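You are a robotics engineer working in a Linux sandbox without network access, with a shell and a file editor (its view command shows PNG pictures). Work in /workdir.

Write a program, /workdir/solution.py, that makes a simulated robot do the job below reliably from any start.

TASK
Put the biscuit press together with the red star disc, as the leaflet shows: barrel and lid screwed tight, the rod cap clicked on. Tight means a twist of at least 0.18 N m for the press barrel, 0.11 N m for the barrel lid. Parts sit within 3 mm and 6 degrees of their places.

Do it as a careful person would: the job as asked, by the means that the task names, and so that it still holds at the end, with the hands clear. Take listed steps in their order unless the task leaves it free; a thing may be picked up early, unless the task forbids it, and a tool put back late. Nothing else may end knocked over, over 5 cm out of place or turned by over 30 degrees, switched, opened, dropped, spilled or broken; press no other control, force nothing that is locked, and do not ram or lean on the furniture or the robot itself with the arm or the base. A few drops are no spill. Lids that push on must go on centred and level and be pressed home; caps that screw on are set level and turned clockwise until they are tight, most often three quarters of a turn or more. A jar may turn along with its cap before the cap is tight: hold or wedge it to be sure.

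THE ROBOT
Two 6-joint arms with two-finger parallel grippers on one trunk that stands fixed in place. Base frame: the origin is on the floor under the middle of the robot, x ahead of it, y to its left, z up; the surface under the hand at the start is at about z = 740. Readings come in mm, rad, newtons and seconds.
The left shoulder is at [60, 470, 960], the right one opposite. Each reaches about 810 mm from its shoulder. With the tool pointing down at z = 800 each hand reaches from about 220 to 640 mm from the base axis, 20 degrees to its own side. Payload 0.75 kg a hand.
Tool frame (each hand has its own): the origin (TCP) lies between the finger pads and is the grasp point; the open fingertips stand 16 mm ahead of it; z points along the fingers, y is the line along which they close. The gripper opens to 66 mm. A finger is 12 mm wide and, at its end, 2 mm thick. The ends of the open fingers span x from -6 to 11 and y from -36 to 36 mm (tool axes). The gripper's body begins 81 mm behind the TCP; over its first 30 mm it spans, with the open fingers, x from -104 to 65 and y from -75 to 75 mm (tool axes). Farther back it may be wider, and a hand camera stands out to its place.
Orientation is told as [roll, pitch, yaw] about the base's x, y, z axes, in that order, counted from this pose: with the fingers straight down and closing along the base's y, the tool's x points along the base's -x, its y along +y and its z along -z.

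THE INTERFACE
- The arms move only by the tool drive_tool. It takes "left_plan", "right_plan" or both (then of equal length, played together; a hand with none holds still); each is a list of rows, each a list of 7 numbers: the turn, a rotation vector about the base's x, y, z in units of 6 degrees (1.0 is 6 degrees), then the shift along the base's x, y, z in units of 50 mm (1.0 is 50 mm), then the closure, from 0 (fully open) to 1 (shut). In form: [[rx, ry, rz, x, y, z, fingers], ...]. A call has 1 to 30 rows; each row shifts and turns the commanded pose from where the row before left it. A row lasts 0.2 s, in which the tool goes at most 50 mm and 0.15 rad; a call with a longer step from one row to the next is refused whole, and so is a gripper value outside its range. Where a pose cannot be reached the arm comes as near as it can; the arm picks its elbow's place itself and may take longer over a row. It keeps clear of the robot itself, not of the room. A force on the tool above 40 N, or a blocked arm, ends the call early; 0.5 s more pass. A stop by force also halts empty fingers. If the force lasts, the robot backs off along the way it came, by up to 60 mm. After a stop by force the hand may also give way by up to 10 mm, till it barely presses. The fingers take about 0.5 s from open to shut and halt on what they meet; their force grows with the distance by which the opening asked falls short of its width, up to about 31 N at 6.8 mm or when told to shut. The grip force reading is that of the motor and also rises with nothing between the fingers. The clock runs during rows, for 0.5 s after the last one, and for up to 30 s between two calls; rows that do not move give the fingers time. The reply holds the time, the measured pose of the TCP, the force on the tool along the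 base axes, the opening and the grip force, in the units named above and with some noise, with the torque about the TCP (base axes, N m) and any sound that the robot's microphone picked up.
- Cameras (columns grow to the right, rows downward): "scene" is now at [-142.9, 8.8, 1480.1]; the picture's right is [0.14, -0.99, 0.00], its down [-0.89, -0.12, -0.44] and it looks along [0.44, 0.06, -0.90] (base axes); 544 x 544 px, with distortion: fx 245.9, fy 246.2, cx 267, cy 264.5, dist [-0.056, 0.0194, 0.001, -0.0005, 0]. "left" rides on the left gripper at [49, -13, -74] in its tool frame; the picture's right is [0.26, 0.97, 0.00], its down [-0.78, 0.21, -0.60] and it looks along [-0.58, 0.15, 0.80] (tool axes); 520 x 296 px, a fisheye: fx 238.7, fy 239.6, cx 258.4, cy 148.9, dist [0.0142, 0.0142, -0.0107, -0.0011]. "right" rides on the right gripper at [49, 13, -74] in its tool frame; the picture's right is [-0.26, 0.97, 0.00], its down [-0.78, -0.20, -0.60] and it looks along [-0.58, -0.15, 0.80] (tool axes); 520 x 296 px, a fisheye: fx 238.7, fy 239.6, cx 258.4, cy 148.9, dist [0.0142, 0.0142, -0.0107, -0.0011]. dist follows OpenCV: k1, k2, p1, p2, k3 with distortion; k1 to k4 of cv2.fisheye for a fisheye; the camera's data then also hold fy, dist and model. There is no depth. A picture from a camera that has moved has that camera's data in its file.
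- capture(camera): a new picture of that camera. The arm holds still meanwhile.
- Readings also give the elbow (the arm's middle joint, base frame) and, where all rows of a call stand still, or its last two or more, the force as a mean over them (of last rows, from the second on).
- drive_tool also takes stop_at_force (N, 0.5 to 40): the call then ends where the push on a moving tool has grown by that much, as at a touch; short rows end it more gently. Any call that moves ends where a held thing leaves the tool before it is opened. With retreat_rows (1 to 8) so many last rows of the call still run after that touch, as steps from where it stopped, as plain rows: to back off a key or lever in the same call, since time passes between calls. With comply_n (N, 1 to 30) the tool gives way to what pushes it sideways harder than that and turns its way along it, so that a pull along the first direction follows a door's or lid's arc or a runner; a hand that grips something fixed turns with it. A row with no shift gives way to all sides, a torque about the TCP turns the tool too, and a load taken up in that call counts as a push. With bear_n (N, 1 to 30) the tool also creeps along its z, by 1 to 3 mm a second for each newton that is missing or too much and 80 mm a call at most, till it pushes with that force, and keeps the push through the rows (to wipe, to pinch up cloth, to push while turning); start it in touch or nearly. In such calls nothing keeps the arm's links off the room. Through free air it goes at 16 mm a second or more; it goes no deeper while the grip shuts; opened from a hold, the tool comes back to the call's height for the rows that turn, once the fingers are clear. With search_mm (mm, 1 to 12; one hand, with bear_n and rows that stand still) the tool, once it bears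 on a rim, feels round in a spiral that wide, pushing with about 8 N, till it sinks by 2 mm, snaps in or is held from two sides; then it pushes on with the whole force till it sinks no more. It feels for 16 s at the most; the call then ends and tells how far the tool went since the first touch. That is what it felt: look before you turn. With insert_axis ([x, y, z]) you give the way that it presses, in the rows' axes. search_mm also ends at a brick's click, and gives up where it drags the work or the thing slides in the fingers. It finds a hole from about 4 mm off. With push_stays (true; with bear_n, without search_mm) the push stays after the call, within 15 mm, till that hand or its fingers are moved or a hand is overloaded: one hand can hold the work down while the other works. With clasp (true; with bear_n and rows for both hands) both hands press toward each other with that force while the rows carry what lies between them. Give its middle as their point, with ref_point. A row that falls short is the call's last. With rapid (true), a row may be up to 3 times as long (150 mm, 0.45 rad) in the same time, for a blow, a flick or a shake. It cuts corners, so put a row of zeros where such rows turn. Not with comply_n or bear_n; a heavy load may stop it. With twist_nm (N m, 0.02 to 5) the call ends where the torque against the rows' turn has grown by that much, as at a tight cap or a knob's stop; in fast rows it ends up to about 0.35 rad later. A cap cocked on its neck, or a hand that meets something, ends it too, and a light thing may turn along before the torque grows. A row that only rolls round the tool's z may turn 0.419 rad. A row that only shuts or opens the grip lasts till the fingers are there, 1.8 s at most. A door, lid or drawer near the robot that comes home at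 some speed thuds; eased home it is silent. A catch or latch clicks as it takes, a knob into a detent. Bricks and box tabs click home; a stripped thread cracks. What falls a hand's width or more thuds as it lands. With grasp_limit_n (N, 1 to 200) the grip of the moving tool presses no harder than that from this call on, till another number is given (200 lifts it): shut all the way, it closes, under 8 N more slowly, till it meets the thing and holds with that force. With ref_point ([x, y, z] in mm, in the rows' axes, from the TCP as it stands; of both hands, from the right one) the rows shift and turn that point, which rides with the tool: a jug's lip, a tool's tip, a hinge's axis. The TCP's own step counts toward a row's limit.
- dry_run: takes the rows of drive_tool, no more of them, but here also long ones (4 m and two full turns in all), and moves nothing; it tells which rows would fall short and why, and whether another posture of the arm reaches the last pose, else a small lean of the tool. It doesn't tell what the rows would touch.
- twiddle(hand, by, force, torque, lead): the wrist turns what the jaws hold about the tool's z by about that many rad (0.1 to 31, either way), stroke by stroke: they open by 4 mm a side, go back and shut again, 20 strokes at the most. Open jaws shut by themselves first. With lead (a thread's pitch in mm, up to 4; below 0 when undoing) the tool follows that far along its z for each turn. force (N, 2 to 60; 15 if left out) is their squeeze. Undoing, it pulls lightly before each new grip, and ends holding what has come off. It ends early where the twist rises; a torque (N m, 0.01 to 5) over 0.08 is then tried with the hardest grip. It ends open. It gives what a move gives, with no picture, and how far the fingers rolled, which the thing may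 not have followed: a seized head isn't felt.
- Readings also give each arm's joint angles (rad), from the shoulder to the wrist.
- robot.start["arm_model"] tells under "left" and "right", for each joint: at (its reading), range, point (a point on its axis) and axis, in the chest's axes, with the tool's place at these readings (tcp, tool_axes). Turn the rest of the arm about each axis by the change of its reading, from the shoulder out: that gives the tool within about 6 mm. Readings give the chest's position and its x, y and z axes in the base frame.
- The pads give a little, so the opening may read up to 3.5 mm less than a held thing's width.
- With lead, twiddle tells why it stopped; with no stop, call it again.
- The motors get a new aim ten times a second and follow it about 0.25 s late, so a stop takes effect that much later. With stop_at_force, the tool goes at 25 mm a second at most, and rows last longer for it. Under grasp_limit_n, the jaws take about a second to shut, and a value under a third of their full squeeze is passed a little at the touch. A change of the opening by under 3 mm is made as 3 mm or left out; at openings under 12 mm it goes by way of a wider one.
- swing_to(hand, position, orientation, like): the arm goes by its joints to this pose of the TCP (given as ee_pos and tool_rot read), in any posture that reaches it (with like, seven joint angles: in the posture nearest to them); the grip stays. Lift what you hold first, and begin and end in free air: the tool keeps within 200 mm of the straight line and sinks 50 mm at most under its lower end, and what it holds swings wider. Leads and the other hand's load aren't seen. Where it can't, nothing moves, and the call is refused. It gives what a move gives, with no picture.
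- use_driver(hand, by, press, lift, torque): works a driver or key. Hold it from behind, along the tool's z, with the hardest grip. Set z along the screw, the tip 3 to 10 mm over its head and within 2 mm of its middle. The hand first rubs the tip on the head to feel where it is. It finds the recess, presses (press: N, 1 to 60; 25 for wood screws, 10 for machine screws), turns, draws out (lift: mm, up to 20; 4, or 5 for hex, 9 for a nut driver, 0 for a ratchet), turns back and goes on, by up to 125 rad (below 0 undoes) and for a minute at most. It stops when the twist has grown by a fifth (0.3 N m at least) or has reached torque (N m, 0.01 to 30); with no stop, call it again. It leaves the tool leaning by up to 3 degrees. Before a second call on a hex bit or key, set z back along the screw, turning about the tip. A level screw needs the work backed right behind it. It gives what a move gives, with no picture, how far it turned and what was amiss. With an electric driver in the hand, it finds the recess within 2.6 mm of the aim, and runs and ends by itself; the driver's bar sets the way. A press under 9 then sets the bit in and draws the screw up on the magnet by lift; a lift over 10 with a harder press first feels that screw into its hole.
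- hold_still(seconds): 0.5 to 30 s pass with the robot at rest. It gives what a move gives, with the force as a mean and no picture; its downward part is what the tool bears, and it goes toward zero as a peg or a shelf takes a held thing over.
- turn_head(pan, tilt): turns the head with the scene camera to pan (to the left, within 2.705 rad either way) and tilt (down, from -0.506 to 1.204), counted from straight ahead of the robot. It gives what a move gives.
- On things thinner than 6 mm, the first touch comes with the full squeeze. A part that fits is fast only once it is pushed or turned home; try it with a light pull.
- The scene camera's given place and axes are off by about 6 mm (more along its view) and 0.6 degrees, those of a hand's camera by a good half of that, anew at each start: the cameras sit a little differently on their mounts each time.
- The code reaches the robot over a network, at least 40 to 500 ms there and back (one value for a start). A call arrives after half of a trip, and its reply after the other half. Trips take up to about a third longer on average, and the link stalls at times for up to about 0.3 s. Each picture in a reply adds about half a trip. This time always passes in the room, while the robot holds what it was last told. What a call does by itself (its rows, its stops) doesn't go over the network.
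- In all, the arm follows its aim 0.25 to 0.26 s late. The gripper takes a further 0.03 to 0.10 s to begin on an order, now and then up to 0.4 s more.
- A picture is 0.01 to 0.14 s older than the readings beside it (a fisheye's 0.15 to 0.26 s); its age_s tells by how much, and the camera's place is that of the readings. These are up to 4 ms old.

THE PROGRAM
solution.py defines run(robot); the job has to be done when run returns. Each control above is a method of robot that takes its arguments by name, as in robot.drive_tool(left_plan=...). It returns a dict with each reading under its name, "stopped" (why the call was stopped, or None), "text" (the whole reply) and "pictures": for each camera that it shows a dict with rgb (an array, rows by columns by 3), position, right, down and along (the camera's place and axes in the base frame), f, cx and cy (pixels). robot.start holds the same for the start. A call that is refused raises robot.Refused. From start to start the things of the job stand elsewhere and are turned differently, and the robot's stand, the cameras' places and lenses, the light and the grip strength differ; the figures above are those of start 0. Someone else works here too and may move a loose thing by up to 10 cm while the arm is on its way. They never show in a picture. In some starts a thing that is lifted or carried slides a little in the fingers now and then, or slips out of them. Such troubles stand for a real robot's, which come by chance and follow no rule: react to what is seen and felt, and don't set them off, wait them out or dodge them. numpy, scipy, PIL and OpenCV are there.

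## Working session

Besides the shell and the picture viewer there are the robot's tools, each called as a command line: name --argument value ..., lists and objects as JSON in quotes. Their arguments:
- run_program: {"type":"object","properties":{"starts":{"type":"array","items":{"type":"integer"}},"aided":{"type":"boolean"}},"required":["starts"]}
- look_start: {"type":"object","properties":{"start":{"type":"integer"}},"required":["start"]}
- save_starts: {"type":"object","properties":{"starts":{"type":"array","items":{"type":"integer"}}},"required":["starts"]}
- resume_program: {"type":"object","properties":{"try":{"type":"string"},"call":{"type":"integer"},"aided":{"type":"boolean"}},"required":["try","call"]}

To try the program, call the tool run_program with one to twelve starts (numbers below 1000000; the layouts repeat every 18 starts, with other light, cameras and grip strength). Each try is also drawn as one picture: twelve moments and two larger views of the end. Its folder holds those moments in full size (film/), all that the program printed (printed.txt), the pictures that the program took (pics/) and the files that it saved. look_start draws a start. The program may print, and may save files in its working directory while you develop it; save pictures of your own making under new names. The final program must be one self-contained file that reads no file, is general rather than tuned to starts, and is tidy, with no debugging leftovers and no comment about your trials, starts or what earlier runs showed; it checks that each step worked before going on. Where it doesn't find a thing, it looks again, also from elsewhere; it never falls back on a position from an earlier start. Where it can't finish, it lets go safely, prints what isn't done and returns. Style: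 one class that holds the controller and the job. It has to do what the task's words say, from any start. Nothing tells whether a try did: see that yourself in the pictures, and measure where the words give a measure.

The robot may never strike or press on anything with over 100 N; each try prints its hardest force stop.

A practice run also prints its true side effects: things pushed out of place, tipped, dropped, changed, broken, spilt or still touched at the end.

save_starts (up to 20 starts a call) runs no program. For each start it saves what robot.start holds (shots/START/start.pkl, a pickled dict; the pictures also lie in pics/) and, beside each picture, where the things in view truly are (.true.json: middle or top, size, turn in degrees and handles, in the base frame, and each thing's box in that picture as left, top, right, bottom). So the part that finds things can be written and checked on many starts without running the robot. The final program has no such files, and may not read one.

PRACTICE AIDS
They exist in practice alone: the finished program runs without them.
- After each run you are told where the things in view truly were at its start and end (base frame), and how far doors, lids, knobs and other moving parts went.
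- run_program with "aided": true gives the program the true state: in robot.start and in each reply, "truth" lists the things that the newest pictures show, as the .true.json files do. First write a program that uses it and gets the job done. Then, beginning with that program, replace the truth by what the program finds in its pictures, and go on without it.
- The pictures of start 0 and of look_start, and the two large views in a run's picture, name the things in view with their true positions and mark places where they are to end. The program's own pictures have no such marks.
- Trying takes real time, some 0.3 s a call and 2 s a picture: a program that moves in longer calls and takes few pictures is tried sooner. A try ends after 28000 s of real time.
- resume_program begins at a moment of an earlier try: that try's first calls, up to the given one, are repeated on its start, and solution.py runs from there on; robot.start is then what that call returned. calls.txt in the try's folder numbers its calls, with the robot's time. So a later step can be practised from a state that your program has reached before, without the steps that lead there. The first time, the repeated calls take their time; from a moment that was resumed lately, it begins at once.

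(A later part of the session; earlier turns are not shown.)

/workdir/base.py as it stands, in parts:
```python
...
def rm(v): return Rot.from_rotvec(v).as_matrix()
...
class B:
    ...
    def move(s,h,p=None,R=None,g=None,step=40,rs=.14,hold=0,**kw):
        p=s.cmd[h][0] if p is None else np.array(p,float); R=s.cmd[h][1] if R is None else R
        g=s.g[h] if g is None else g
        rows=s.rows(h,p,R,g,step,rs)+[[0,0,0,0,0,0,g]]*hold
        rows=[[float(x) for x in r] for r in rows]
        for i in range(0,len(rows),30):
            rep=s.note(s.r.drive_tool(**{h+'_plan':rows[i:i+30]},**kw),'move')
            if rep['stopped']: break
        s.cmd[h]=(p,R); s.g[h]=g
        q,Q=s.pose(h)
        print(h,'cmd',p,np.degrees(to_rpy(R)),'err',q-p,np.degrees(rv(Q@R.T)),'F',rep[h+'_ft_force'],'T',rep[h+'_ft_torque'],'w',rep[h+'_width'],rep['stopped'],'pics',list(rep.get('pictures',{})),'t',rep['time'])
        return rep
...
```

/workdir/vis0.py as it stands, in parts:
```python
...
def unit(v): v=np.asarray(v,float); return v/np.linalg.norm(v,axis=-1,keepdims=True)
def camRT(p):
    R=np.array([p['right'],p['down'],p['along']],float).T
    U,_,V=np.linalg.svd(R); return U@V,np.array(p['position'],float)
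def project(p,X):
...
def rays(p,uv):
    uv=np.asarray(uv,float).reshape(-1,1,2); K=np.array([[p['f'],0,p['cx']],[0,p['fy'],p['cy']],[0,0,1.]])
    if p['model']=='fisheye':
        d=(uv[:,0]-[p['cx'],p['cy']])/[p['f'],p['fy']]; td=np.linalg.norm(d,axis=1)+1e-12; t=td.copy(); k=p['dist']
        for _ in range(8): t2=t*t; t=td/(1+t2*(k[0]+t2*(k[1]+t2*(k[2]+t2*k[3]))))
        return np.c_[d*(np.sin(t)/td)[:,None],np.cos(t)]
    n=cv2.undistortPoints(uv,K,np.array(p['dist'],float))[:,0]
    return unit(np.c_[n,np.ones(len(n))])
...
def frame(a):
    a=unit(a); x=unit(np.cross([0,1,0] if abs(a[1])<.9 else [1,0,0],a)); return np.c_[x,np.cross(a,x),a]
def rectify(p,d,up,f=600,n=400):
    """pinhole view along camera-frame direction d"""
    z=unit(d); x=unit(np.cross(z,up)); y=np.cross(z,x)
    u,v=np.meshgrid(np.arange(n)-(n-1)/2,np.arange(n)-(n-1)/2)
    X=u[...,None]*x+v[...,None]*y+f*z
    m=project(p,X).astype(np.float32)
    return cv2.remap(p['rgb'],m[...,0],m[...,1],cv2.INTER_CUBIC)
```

```bash
cd /workdir; cat > crops.py <<'E'
from vis0 import *
import sys
L=pickle.load(open('runs/005_start11/log.pkl','rb'))
obs=[e for e in L if len(e)==3]
def sheet(ids,out,cols=5):
    ims=[]
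    for i in ids:
        (n,h),r,prev=obs[i]; p=r['pictures'][h]; R,t=camRT(p)
        tr=[x for x in r['truth'] if x['name']==n][0]
        d=R.T@(np.array(tr['centre'])-t); D=np.linalg.norm(d)
        f=380*D/(max(tr['size'])*1.25+25)
        im=rectify(p,d,R.T@np.array([0.3,0,1]),f,380)[:,:,::-1].copy()
        cv2.putText(im,f'{i} {D:.0f}',(5,15),0,.5,(0,255,255),1); ims.append(im)
    while len(ims)%cols: ims.append(ims[0]*0)
    cv2.imwrite(out,np.vstack([np.hstack(ims[i:i+cols]) for i in range(0,len(ims),cols)]))
if __name__=='__main__':
    print([(i,o[0][0][-5:]) for i,o in enumerate(obs)])
    sheet(range(0,20),'v/a.png'); sheet(range(20,39),'v/b.png')
E
python3 crops.py
```

```text
[(0, ' ring'), (1, ' ring'), (2, ' ring'), (3, ' ring'), (4, ' ring'), (5, ' disc'), (6, ' disc'), (7, ' disc'), (8, ' disc'), (9, 'iston'), (10, 'iston'), (11, 'iston'), (12, 'iston'), (13, 'arrel'), (14, 'arrel'), (15, 'arrel'), (16, 'arrel'), (17, 'arrel'), (18, 'arrel'), (19, ' ring'), (20, ' ring'), (21, ' ring'), (22, ' ring'), (23, 'l lid'), (24, 'l lid'), (25, 'l lid'), (26, 'l lid'), (27, ' grip'), (28, ' grip'), (29, ' grip'), (30, ' grip'), (31, 'd cap'), (32, 'd cap'), (33, 'd cap'), (34, 'd cap'), (35, 'r rod'), (36, 'r rod'), (37, 'r rod'), (38, 'r rod'), (39, 'inger'), (40, 'inger'), (41, 'inger'), (42, 'inger'), (43, 'inger')]
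```

View /workdir/v/a.png

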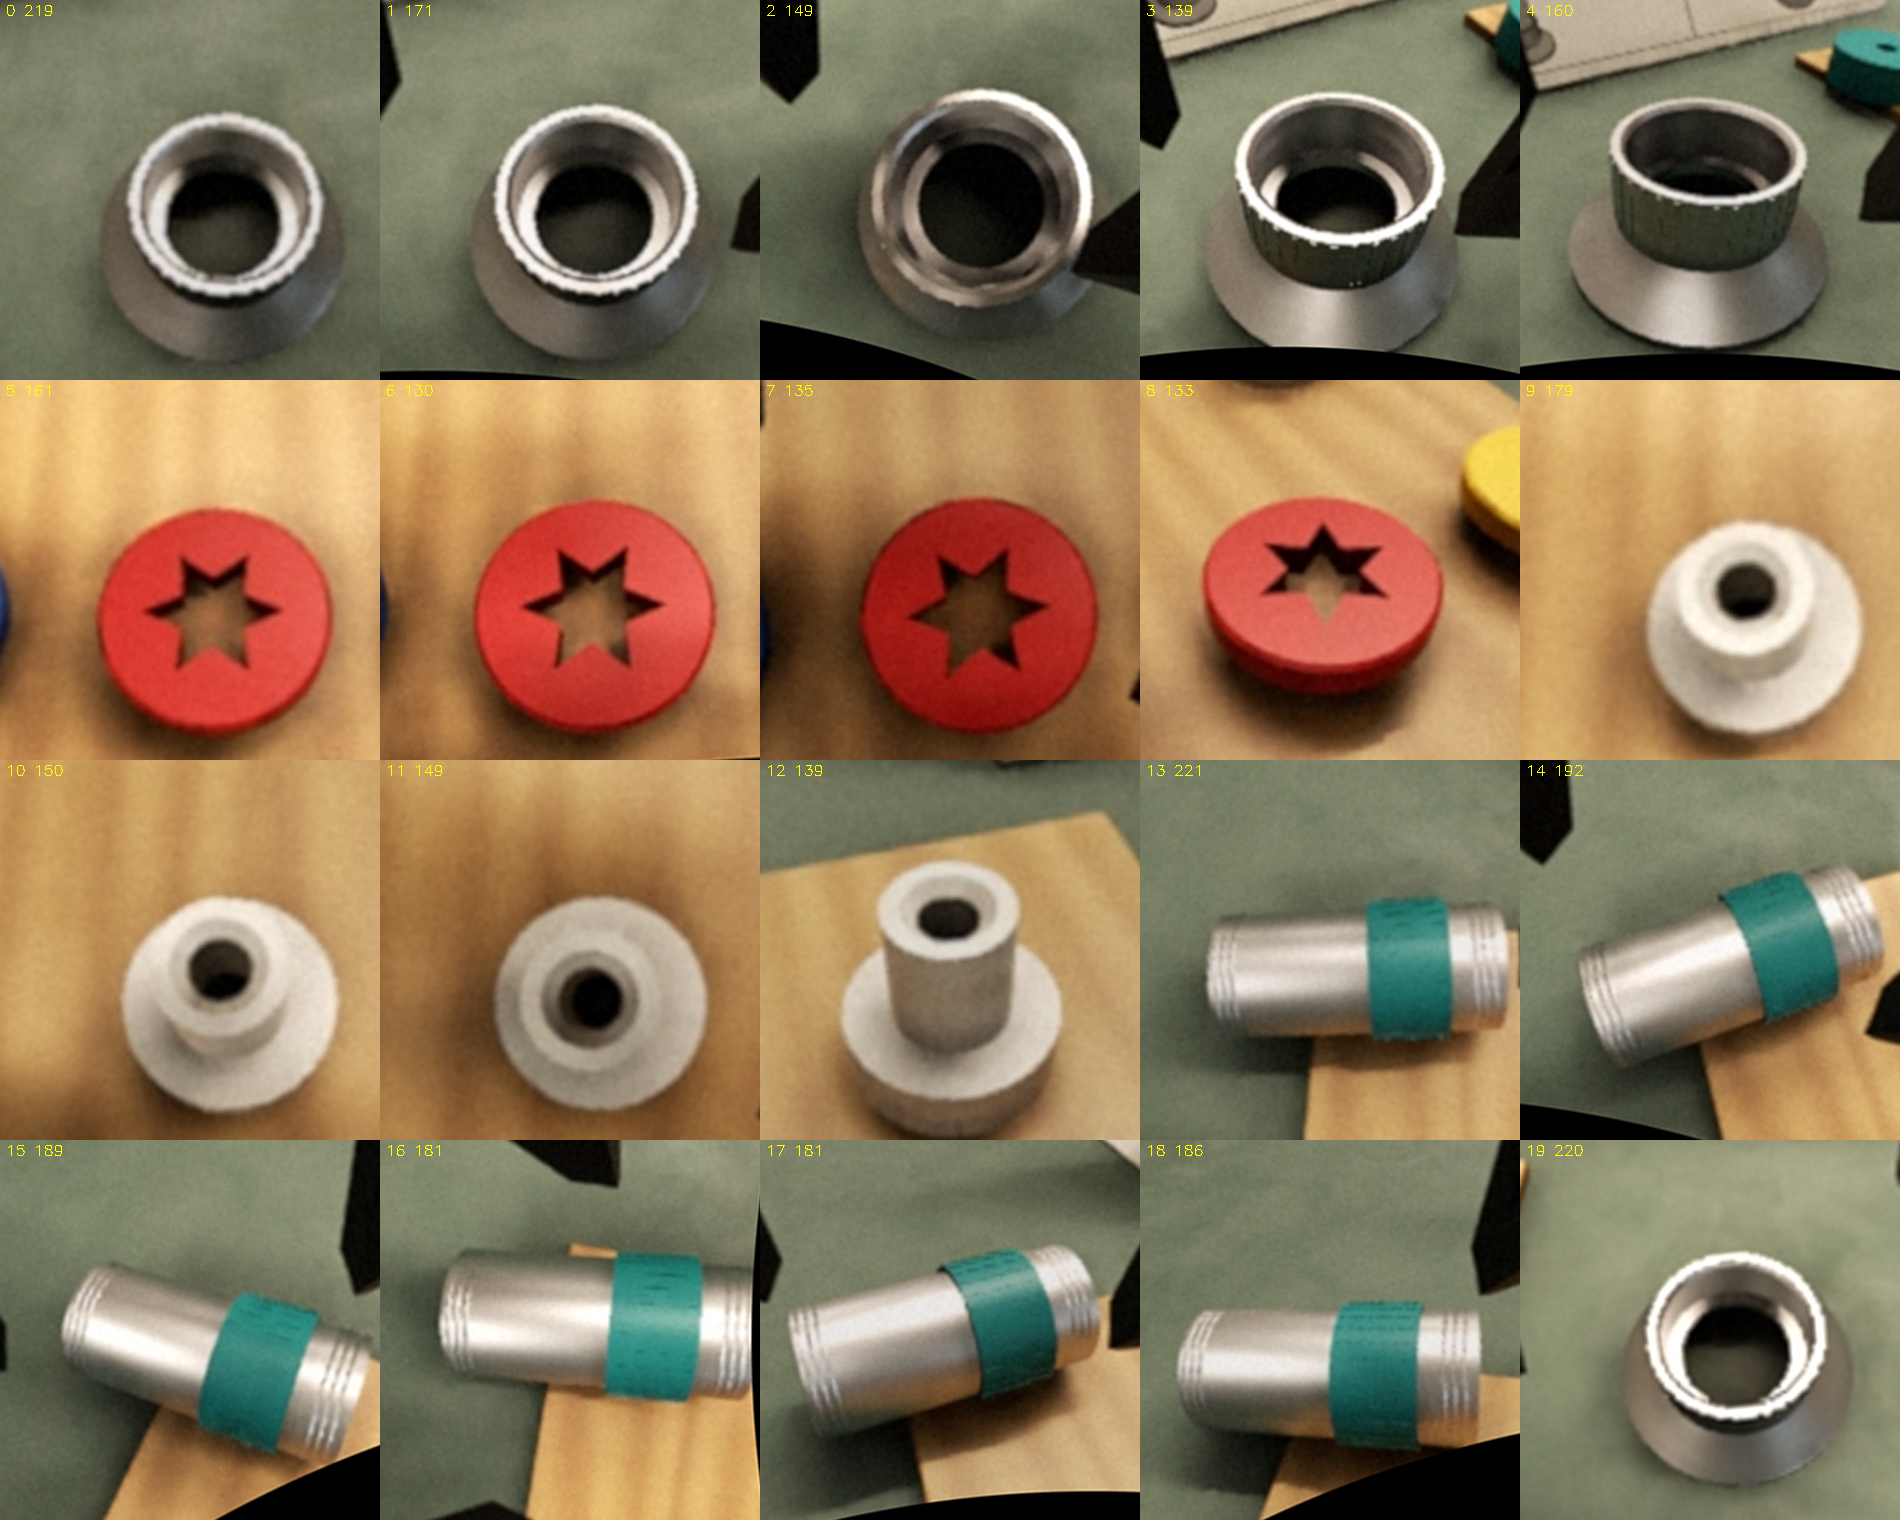

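View /workdir/v/b.png

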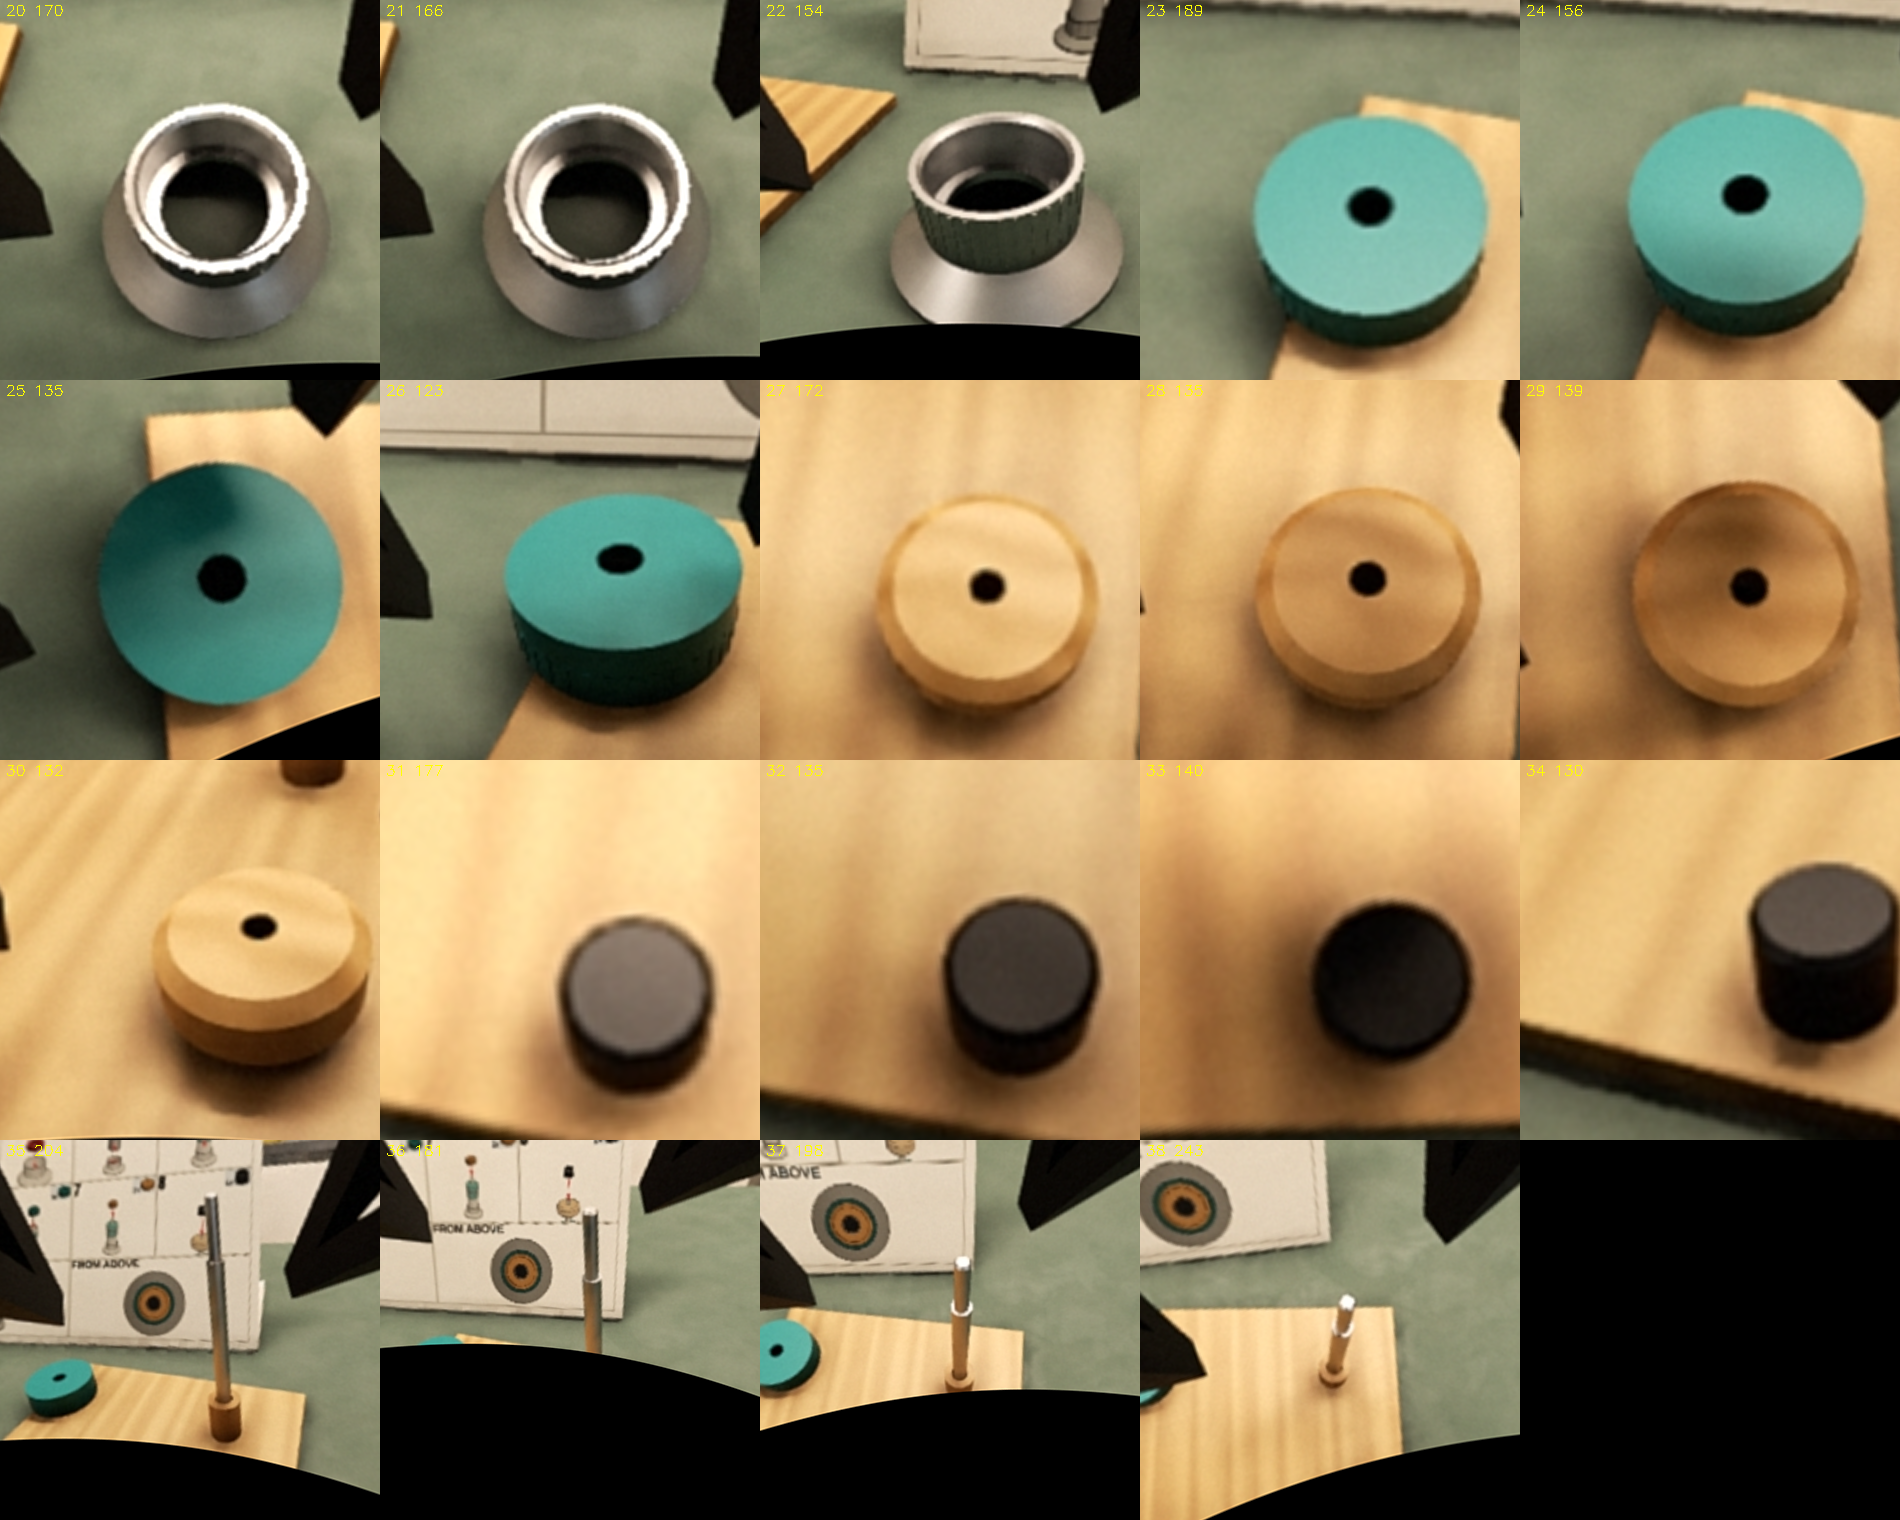

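```bash
cd /workdir; cat > fit0.py <<'E'
from vis0 import *
from scipy.optimize import least_squares
# profile: closed polygon (r,z,edge weight)
def profiles(v):
    g=lambda k:v[k]
    return {
 'ring':[(g('r_hole'),0,0),(42,0,1),(42,g('r_z0'),0),(g('r_out'),g('r_z1'),1),(g('r_out'),40,1),(g('r_in'),40,1),(g('r_in'),g('r_z2'),1),(g('r_hole'),g('r_z3'),1)],
 'disc':[(0,0,0),(g('d_r'),0,1),(g('d_r'),8,1),(0,8,0)],
 'piston':[(0,0,0),(20,0,1),(20,g('p_z'),1),(g('p_r'),g('p_z'),1),(g('p_r'),38,1),(g('p_c'),38,1),(g('p_h'),g('p_hz'),1),(g('p_h'),10,0),(0,10,0)],
 'barrel':[(20.5,0,0),(g('b_r'),0,1),(g('b_r'),g('b_z0'),1),(g('b_R'),g('b_z0'),1),(g('b_R'),g('b_z1'),1),(g('b_r'),g('b_z1'),1),(g('b_r'),100,1),(20.5,100,0)],
 'lid':[(24,0,0),(g('l_r'),0,1),(g('l_r'),20,1),(g('l_h'),20,1),(g('l_h'),16,0),(24,16,0)],
 'grip':[(g('g_h'),0,0),(g('g_t'),0,1),(23,24-g('g_z'),1),(23,g('g_z'),1),(g('g_t'),24,1),(g('g_h'),24,1)],
 'cap':[(0,0,0),(10,0,1),(10,g('c_z'),1),(g('c_t'),16,1),(0,16,0)],
 'rod':[(0,0,0),(g('s_r'),0,1),(g('s_r'),30,1),(5,30,1),(5,g('o_z'),1),(g('o_r'),g('o_z'),1),(g('o_r'),159,1),(0,159,0)],
 }
V=dict(r_hole=18,r_z0=2,r_out=27.5,r_z1=16,r_in=24,r_z2=20,r_z3=19,d_r=23,p_z=12,p_r=11,p_c=8,p_h=5.3,p_hz=35,b_r=23,b_R=25.5,b_z0=54,b_z1=80,l_r=27.5,l_h=5.6,g_h=3.8,g_t=19,g_z=19,c_z=15,c_t=9,s_r=9,o_z=123,o_r=3.5)
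NAMES={'biscuit press foot ring':'ring','red star disc':'disc','yellow round disc':'disc','blue flower disc':'disc','piston':'piston','press barrel':'barrel','barrel lid':'lid','wooden palm grip':'grip','rod cap':'cap','plunger rod':'rod'}
def raster(P):
    P=np.array(P,float); k=4
    im=np.zeros((int(P[:,1].max()*k)+12,2*(int(P[:,0].max()*k)+6)+1),np.uint8); o=im.shape[1]//2
    for s in(1,-1): cv2.fillPoly(im,[np.round(np.c_[o+s*P[:,0]*k,P[:,1]*k+6]).astype(np.int32)],1)
    return cv2.erode(im,np.ones((5,5),np.uint8))[:,o:]
def hidden(ras,X,eye):
    d=unit(eye-X); Y=X[:,None]+d[:,None]*np.arange(.8,130,.8)[None,:,None]
    i=np.clip((Y[...,2]*4+6.5).astype(int),0,ras.shape[0]-1); j=np.clip((np.hypot(Y[...,0],Y[...,1])*4+.5).astype(int),0,ras.shape[1]-1)
    return ras[i,j].any(1)
def samples(P,eye,step):
    """(i0,i1,frac,phi,isline)"""
    P=np.array(P,float); out=[]; rho=np.hypot(*eye[:2]); pe=np.arctan2(eye[1],eye[0])
    for i,(r,z,w) in enumerate(P):
        if w and r>0:
            n=max(12,int(2*np.pi*r/step)); out+=[(i,i,0,a,0) for a in np.arange(n)*2*np.pi/n]
        j=(i+1)%len(P); r1,z1=P[j,:2]
        if z1>z+1 and r>0:
            nr,nz=z1-z,r-r1; c=(nr*r-nz*(eye[2]-z))/(nr*rho+1e-9)
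            if abs(c)<1:
                n=max(1,int((z1-z)/step))
                out+=[(i,j,(k+.5)/n,pe+s*np.arccos(c),1) for s in(1,-1) for k in range(n)]
    return np.array(out)
def points(P,S):
    P=np.array(P,float); a,b=P[S[:,0].astype(int),:2],P[S[:,1].astype(int),:2]; m=a+(b-a)*S[:,2:3]; c,s=np.cos(S[:,3]),np.sin(S[:,3])
    X=np.c_[m[:,0]*c,m[:,0]*s,m[:,1]]
    T=np.where(S[:,4:5]>0,np.c_[(b-a)[:,0]*c,(b-a)[:,0]*s,(b-a)[:,1]],np.c_[-s,c,0*s])
    return X,unit(T)
def prep(p):
    if 'g' not in p:
        im=cv2.GaussianBlur(p['rgb'].astype(np.float32),(0,0),.7)
        p['g']=im; p['dark']=cv2.dilate(cv2.morphologyEx((im.max(2)<45).astype(np.uint8),cv2.MORPH_OPEN,np.ones((5,5))),np.ones((7,7)))
        n,lab=cv2.connectedComponents(p['dark']); keep=set(lab[-1])|set(lab[:,0])|set(lab[:,-1]); keep.discard(0); p['dark']=np.isin(lab,list(keep))
def measure(p,P,R,t,L,bias=None):
    prep(p); eye=-R.T@t; step=2.0*np.linalg.norm(t)/p['f']
    S=samples(P,eye,step); X,T=points(P,S); ok=~hidden(raster(P),X,eye)
    u=project(p,X@R.T+t); tg=project(p,(X+.1*T)@R.T+t)-u; tg=unit(tg); n=np.c_[-tg[:,1],tg[:,0]]
    H,W=p['dark'].shape; ok&=(u[:,0]>3)&(u[:,0]<W-4)&(u[:,1]>3)&(u[:,1]<H-4)
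    ok[ok]&=~p['dark'][u[ok,1].astype(int),u[ok,0].astype(int)]
    S,X,u,n,tg=S[ok],X[ok],u[ok],n[ok],tg[ok]
    if len(S)<5: return None
    s=np.arange(-L-1,L+1.01,.25)
    prof=0
    for o in(-1,0,1):
        m=(u[:,None]+n[:,None]*s[None,:,None]+o*tg[:,None]).astype(np.float32)
        prof=prof+cv2.remap(p['g'],m[...,0],m[...,1],cv2.INTER_CUBIC,borderMode=cv2.BORDER_REPLICATE)/3
    g=np.linalg.norm(prof[:,4:]-prof[:,:-4],axis=2); s=s[2:-2]
    pk=(g[:,1:-1]>g[:,:-2])&(g[:,1:-1]>=g[:,2:])
    off=s[1:-1]+.125*(g[:,:-2]-g[:,2:])/np.minimum(g[:,:-2]+g[:,2:]-2*g[:,1:-1],-1e-6)*pk
    w=pk*g[:,1:-1]**2/(g[:,1:-1]**2+12**2)
    return dict(S=S,X=X,u=u,n=n,off=off,w=w)
def jac(p,Xc,n,c):
    D=np.stack([((project(p,Xc+e*.05)-project(p,Xc-e*.05))*n).sum(1)/.1 for e in np.eye(3)],1)
    return np.c_[D,np.cross(Xc-c,D)]
def em(J,off,w,prior,sigs,d0=None):
    d=np.zeros(J.shape[1]) if d0 is None else d0
    for sg in sigs:
        e=off-(J@d)[:,None]; k=w*np.exp(-e*e/(2*sg*sg)); K=k.sum(1); m=(k*off).sum(1)/(K+1e-9); W=K/(K+.15)
        d=np.linalg.solve((J.T*W)@J/sg**2+prior,(J.T*W)@m/sg**2)
    e=off-(J@d)[:,None]; sc=(w*np.exp(-e*e/(2*.6**2))).max(1)
    return d,m,W,sc.mean()
def search(p,P,R,t,rad):
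    m=measure(p,P,R,t,1)
    gx=cv2.Sobel(p['g'],-1,1,0)/8; gy=cv2.Sobel(p['g'],-1,0,1)/8
    sh=np.stack(np.meshgrid(np.arange(-rad,rad+1),np.arange(-rad,rad+1)),-1).reshape(-1,2)
    q=np.round(m['u'][None]+sh[:,None]).astype(int); y=np.clip(q[...,1],0,gx.shape[0]-1);x=np.clip(q[...,0],0,gx.shape[1]-1)
    g=((gx[y,x]*m['n'][None,:,:1]+gy[y,x]*m['n'][None,:,1:])**2).sum(2)
    sc=(g/(g+15**2)).mean(1); b=sh[sc.argmax()]
    c=m['X'].mean(0)@R.T+t; d=rays(p,project(p,c)+b)[0]
    Q=rm(np.cross(unit(c),d)); return Q@R,Q@t
def fit(p,P,R,t,Ls=(6,4,3,2)):
    for L in Ls:
        m=measure(p,P,R,t,L)
        if m is None: return R,t,0
        Xc=m['X']@R.T+t; c=Xc.mean(0); J=jac(p,Xc,m['n'],c)
        d,_,_,sc=em(J,m['off'],m['w'],np.diag([.01]*3+[400]*3),np.geomspace(L/2.5,.5,8))
        Q=rm(d[3:]); R=Q@R; t=Q@(t-c)+c+d[:3]
    return R,t,sc
def draw(p,items,size=380):
    P,R,t=items[0]; Pm=np.array(P); c=R@[0,0,Pm[:,1].max()/2]+t; f=size*np.linalg.norm(c)/(max(Pm[:,0].max()*2,Pm[:,1].max())*1.2+12)
    z=unit(c); x=unit(np.cross(z,[0,1,0])); y=np.cross(z,x)
    im=rectify(p,c,[0,1,0],f,size)[:,:,::-1].copy()
    for P,R,t in items:
        m=measure(p,P,R,t,1)
        if m is None: continue
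        Xc=m['X']@R.T+t
        for q in Xc: cv2.circle(im,(int(16*(q@x/(q@z)*f+(size-1)/2)),int(16*(q@y/(q@z)*f+(size-1)/2))),14,(255,0,255),-1,cv2.LINE_AA,4)
    return im
def sheet(ims,out,cols=5):
    ims=list(ims)
    while len(ims)%cols: ims.append(ims[0]*0)
    cv2.imwrite(out,np.vstack([np.hstack(ims[i:i+cols]) for i in range(0,len(ims),cols)]))
E
cat > prof.py <<'E'
from fit0 import *
from crops import obs
PR=profiles(V); items=[]
for i,((n,h),r,prev) in enumerate(obs[:39]):
    p=r['pictures'][h]; Rc,tc=camRT(p); tr=[x for x in r['truth'] if x['name']==n][0]; k=NAMES[n]
    a=np.array([0,0,1.]) if k!='barrel' else np.array([0.,-1,0])
    if k=='barrel': print(tr); 
    best=None
    for a in ([a] if k!='barrel' else [[np.cos(q),np.sin(q),0] for q in np.radians(np.arange(0,360,15))]):
        R=Rc.T@frame(a); t=Rc.T@(np.array(tr['centre'])-np.array(a)*tr['size'][2]/2-tc)
        R,t=search(p,PR[k],R,t,22 if k!='barrel' else 18); R,t,sc=fit(p,PR[k],R,t)
        if best is None or sc>best[2]: best=R,t,sc
    R,t,sc=best
    items.append([k,p,R,t])
pickle.dump(items,open('items.pkl','wb'))
E
cat > prof2.py <<'E'
from fit0 import *
items=pickle.load(open('items.pkl','rb'))
for k in ('ring','disc','piston','barrel','lid','grip','cap','rod'):
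    its=[x for x in items if x[0]==k]
    keys=[q for q in V if not np.array_equal(profiles(V)[k],profiles({**V,q:V[q]+1})[k]) and q not in('d_r','l_r','b_R')]
    for L in (4,3,3,2,2,2):
        P=profiles(V)[k]; Js=[];offs=[];ws=[];cs=[]
        for j,(_,p,R,t) in enumerate(its):
            m=measure(p,P,R,t,L); Xc=m['X']@R.T+t; c=Xc.mean(0); cs.append(c); J6=jac(p,Xc,m['n'],c)
            J=np.zeros((len(Xc),6*len(its)+len(keys))); J[:,6*j:6*j+6]=J6
            for a,q in enumerate(keys):
                X2,_=points(profiles({**V,q:V[q]+1})[k],m['S']); J[:,6*len(its)+a]=(((X2-m['X'])@R.T)*J6[:,:3]).sum(1)
            Js.append(J);offs.append(m['off']);ws.append(m['w'])
        d,_,_,sc=em(np.vstack(Js),np.vstack(offs),np.vstack(ws),np.diag(([.01]*3+[400]*3)*len(its)+[.5]*len(keys)),np.geomspace(L/2.5,.5,8))
        for j,x in enumerate(its):
            Q=rm(d[6*j+3:6*j+6]); x[2]=Q@x[2]; x[3]=Q@(x[3]-cs[j])+cs[j]+d[6*j:6*j+3]
        for a,q in enumerate(keys): V[q]+=d[6*len(its)+a]
    print(k,round(sc,2),{q:round(V[q],1) for q in keys})
PR=profiles(V)
pickle.dump((V,items),open('items2.pkl','wb'))
sheet([draw(items[i][1],[(PR[items[i][0]],*items[i][2:])]) for i in (1,3,4,22,8,10,12,14,16,24,26,28,30,34,35)],'v/a.png')
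E
time python3 prof.py; python3 prof2.py
```

```text
{'name': 'press barrel', 'centre': [432.0, 327.0, 774.0], 'size': [51.0, 51.0, 100.0], 'yaw': -175.0, 'tilt': 90, 'foot_top_z': [742.0, 805.0]}
{'name': 'press barrel', 'centre': [432.0, 327.0, 774.0], 'size': [51.0, 51.0, 100.0], 'yaw': -175.0, 'tilt': 90, 'foot_top_z': [742.0, 805.0]}
{'name': 'press barrel', 'centre': [432.0, 327.0, 774.0], 'size': [51.0, 51.0, 100.0], 'yaw': -175.0, 'tilt': 90, 'foot_top_z': [742.0, 805.0]}
{'name': 'press barrel', 'centre': [432.0, 327.0, 774.0], 'size': [51.0, 51.0, 100.0], 'yaw': -175.0, 'tilt': 90, 'foot_top_z': [742.0, 805.0]}
{'name': 'press barrel', 'centre': [432.0, 327.0, 774.0], 'size': [51.0, 51.0, 100.0], 'yaw': -175.0, 'tilt': 90, 'foot_top_z': [742.0, 805.0]}
{'name': 'press barrel', 'centre': [432.0, 327.0, 774.0], 'size': [51.0, 51.0, 100.0], 'yaw': -175.0, 'tilt': 90, 'foot_top_z': [742.0, 805.0]}
ring 0.55 {'r_hole': np.float64(18.3), 'r_z0': np.float64(0.1), 'r_out': np.float64(27.3), 'r_z1': np.float64(16.4), 'r_in': np.float64(24.3), 'r_z2': np.float64(16.6), 'r_z3': np.float64(18.2)}
disc 0.6 {}
piston 0.43 {'p_z': np.float64(14.2), 'p_r': np.float64(11.2), 'p_c': np.float64(7.4), 'p_h': np.float64(4.8), 'p_hz': np.float64(34.7)}
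barrel 0.4 {'b_r': np.float64(23.3), 'b_z0': np.float64(54.1), 'b_z1': np.float64(81.6)}
lid 0.79 {'l_h': np.float64(5.4)}
grip 0.54 {'g_h': np.float64(3.6), 'g_t': np.float64(19.0), 'g_z': np.float64(19.5)}
cap 0.65 {'c_z': np.float64(15.9), 'c_t': np.float64(10.0)}
rod 0.74 {'s_r': np.float64(11.0), 'o_z': np.float64(125.4), 'o_r': np.float64(3.3)}
real	0m11.194s
user	0m10.715s
sys	0m0.620s
```

View /workdir/v/a.png

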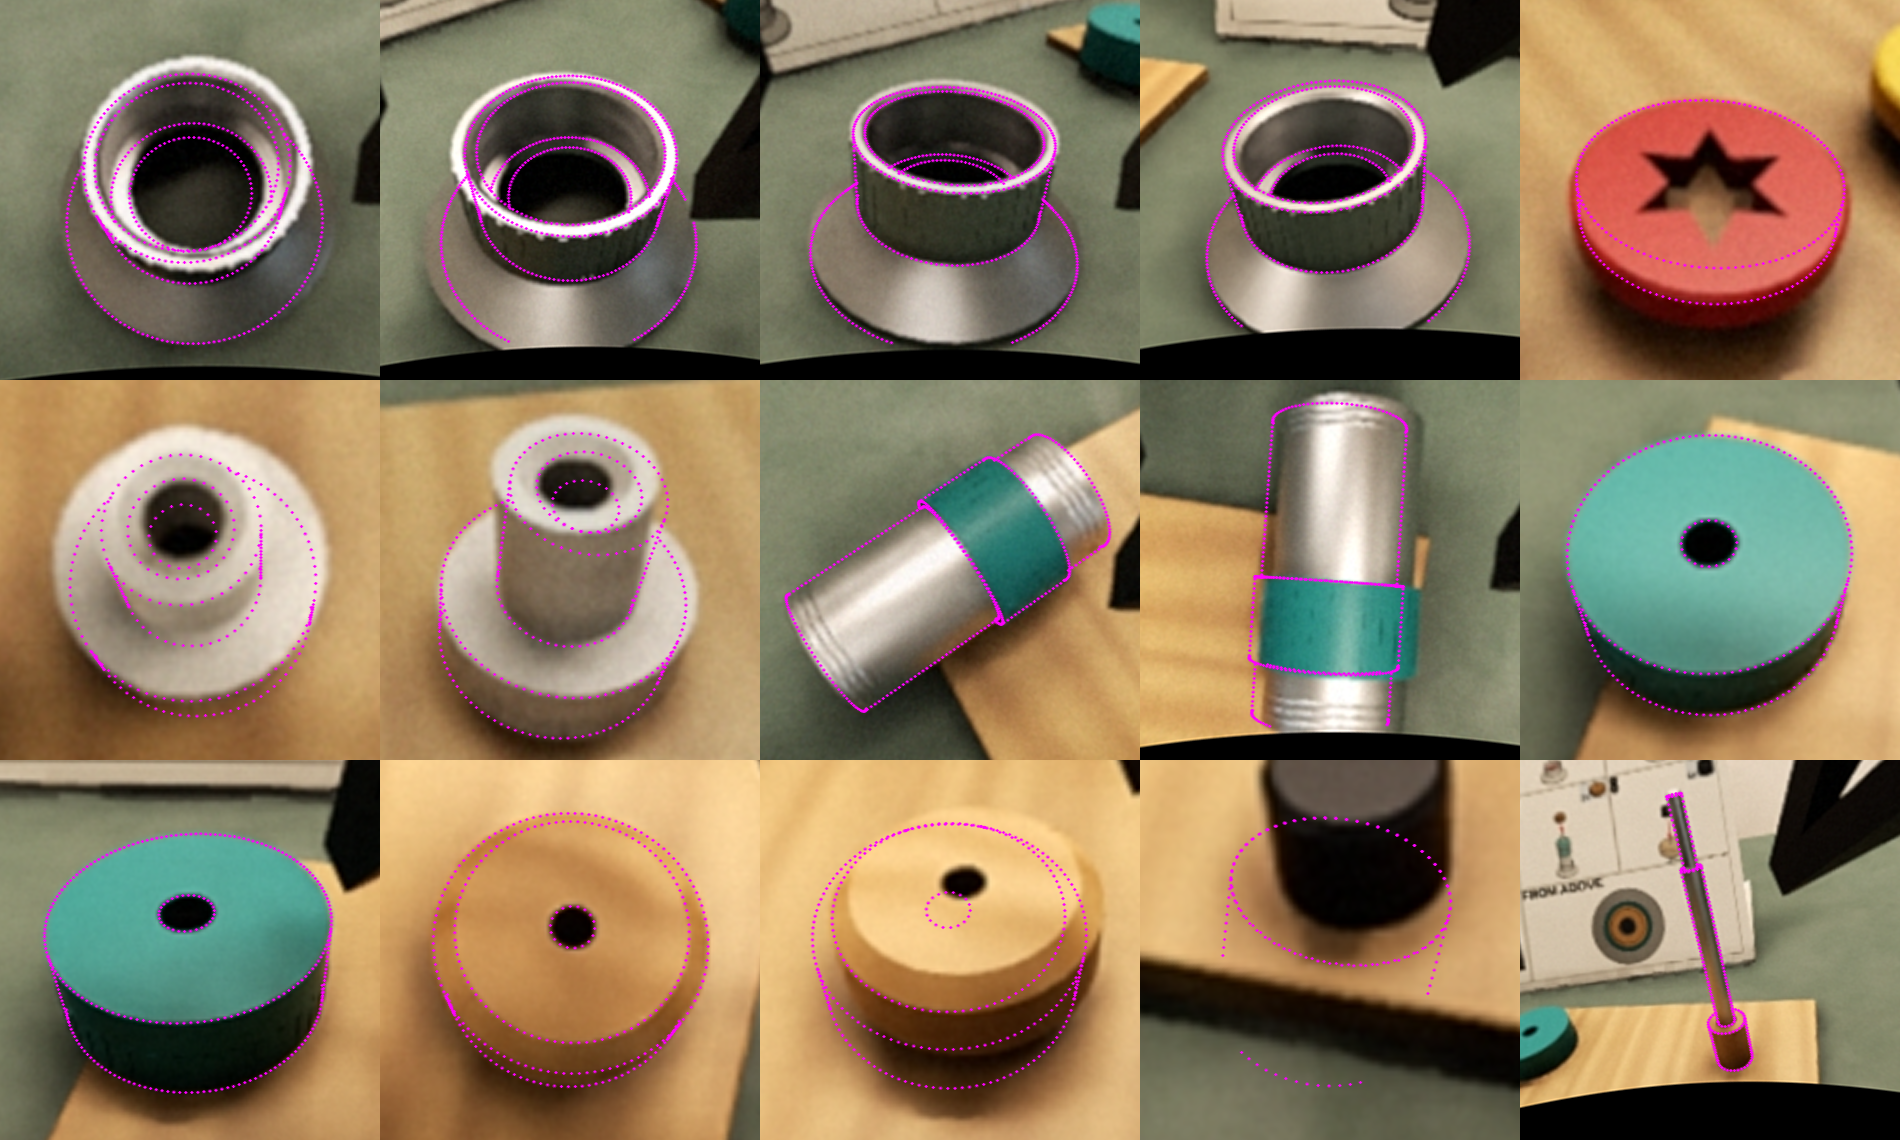

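```bash
cd /workdir; cat >> fit0.py <<'E'
def emaps(p):
    if 'E' in p: return p['E']
    prep(p); im=np.sqrt(p['g']+8)*20
    gx=cv2.Sobel(im,-1,1,0)/8; gy=cv2.Sobel(im,-1,0,1)/8
    a,b,c=(gx*gx).sum(2),(gx*gy).sum(2),(gy*gy).sum(2)
    th=.5*np.arctan2(2*b,a-c); m=np.sqrt(.5*(a+c+np.sqrt((a-c)**2+4*b*b)))
    yy,xx=np.indices(m.shape,dtype=np.float32); dx,dy=np.cos(th),np.sin(th)
    pk=(m>=cv2.remap(m,xx+dx,yy+dy,1))&(m>=cv2.remap(m,xx-dx,yy-dy,1))
    s=pk*m*m/(m*m+7**2)*~p['dark']; E=[]
    for sg in (2.2,1.):
        e=[]
        for k in range(12):
            x=(s*np.exp(-(np.sin(th-k*np.pi/12)/.28)**2/2)).astype(np.float32)
            y=x.copy()
            for r in (1,2,3,4,5):
                y=np.maximum(y,cv2.dilate(x,cv2.getStructuringElement(cv2.MORPH_ELLIPSE,(2*r+1,)*2))*np.exp(-r*r/2/sg**2))
            e.append(y)
        E.append(np.array(e,np.float32))
    p['E']=E; return E
rng=np.random.default_rng(0)
def locate(p,P,R,t,sp=7,sa=4,N=6000):
    E=emaps(p); m=measure(p,P,R,t,1)
    if m is None: return R,t,0
    idx=rng.permutation(len(m['u']))[:160]; Xc=m['X'][idx]@R.T+t; c=Xc.mean(0); u=m['u'][idx]; n=m['n'][idx]
    Jx=jac(p,Xc,np.array([[1.,0]]),c); Jy=jac(p,Xc,np.array([[0,1.]]),c)
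    B=np.zeros((6,5)); B[:3,:3]=np.eye(3)*sp; B[3:,3:]=R[:,:2]*np.radians(sa)
    k=np.round(np.arctan2(n[:,1],n[:,0])/np.pi*12).astype(int)%12
    Jx,Jy=Jx@B,Jy@B; Jn=Jx*n[:,:1]+Jy*n[:,1:]; C=np.linalg.cholesky(np.linalg.inv(Jn.T@Jn/len(Jn)+np.eye(5)*2))
    H,W=E[0].shape[1:]
    def score(z,e): return e[k,np.clip(u[:,1]+z@Jy.T+.5,0,H-1).astype(int),np.clip(u[:,0]+z@Jx.T+.5,0,W-1).astype(int)].mean(1)-.004*(z*z).sum(1)
    z=rng.normal(size=(N,5))*1.1; z=z[np.argsort(-score(z,E[0]))[:40]]
    for e,sg in ((0,1.2),(0,.8),(0,.6),(1,.6),(1,.4),(1,.3)):
        y=z[:,None]+(rng.normal(size=(len(z),30,5))@C.T)*sg; y[:,0]=z
        s=score(y.reshape(-1,5),E[e]).reshape(len(z),30); z=y[np.arange(len(z)),s.argmax(1)]; s=s.max(1)
    out=[]
    for zz in z[np.argsort(-s)[:3]]:
        d=B@zz; Q=rm(d[3:]); out.append(fit(p,P,Q@R,Q@(t-c)+c+d[:3],(3,2,2)))
    return max(out,key=lambda o:o[2])
V.update(r_z0=1.5,r_out=27.5,r_z1=16.4,r_in=24.3,r_z2=18,r_z3=18,p_z=14,s_r=10.5,o_z=125,l_h=5.4,b_z1=82,g_z=19.5)
E
sed -i "s/R,t=search(p,PR\[k\],R,t,22 if k!='barrel' else 18); R,t,sc=fit(p,PR\[k\],R,t)/R,t,sc=locate(p,PR[k],R,t)/; s/np.arange(0,360,15)/[-95,-85,85,95,5,-5,175,185]/; /print(tr)/d" prof.py; sed -i 's/round(V\[q\],1)/float(round(V[q],1))/' prof2.py; time python3 prof.py; python3 prof2.py
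```

```text
ring 0.64 {'r_hole': 19.0, 'r_z0': 3.0, 'r_out': 27.5, 'r_z1': 16.7, 'r_in': 24.5, 'r_z2': 18.2, 'r_z3': 15.7}
disc 0.69 {}
piston 0.73 {'p_z': 13.0, 'p_r': 11.0, 'p_c': 7.7, 'p_h': 5.0, 'p_hz': 35.4}
barrel 0.59 {'b_r': 23.2, 'b_z0': 54.6, 'b_z1': 81.8}
lid 0.79 {'l_h': 5.4}
grip 0.64 {'g_h': 3.6, 'g_t': 19.0, 'g_z': 20.0}
cap 0.78 {'c_z': 15.9, 'c_t': 9.9}
rod 0.76 {'s_r': 11.0, 'o_z': 125.5, 'o_r': 3.3}
real	0m9.468s
user	0m15.876s
sys	0m1.368s
```

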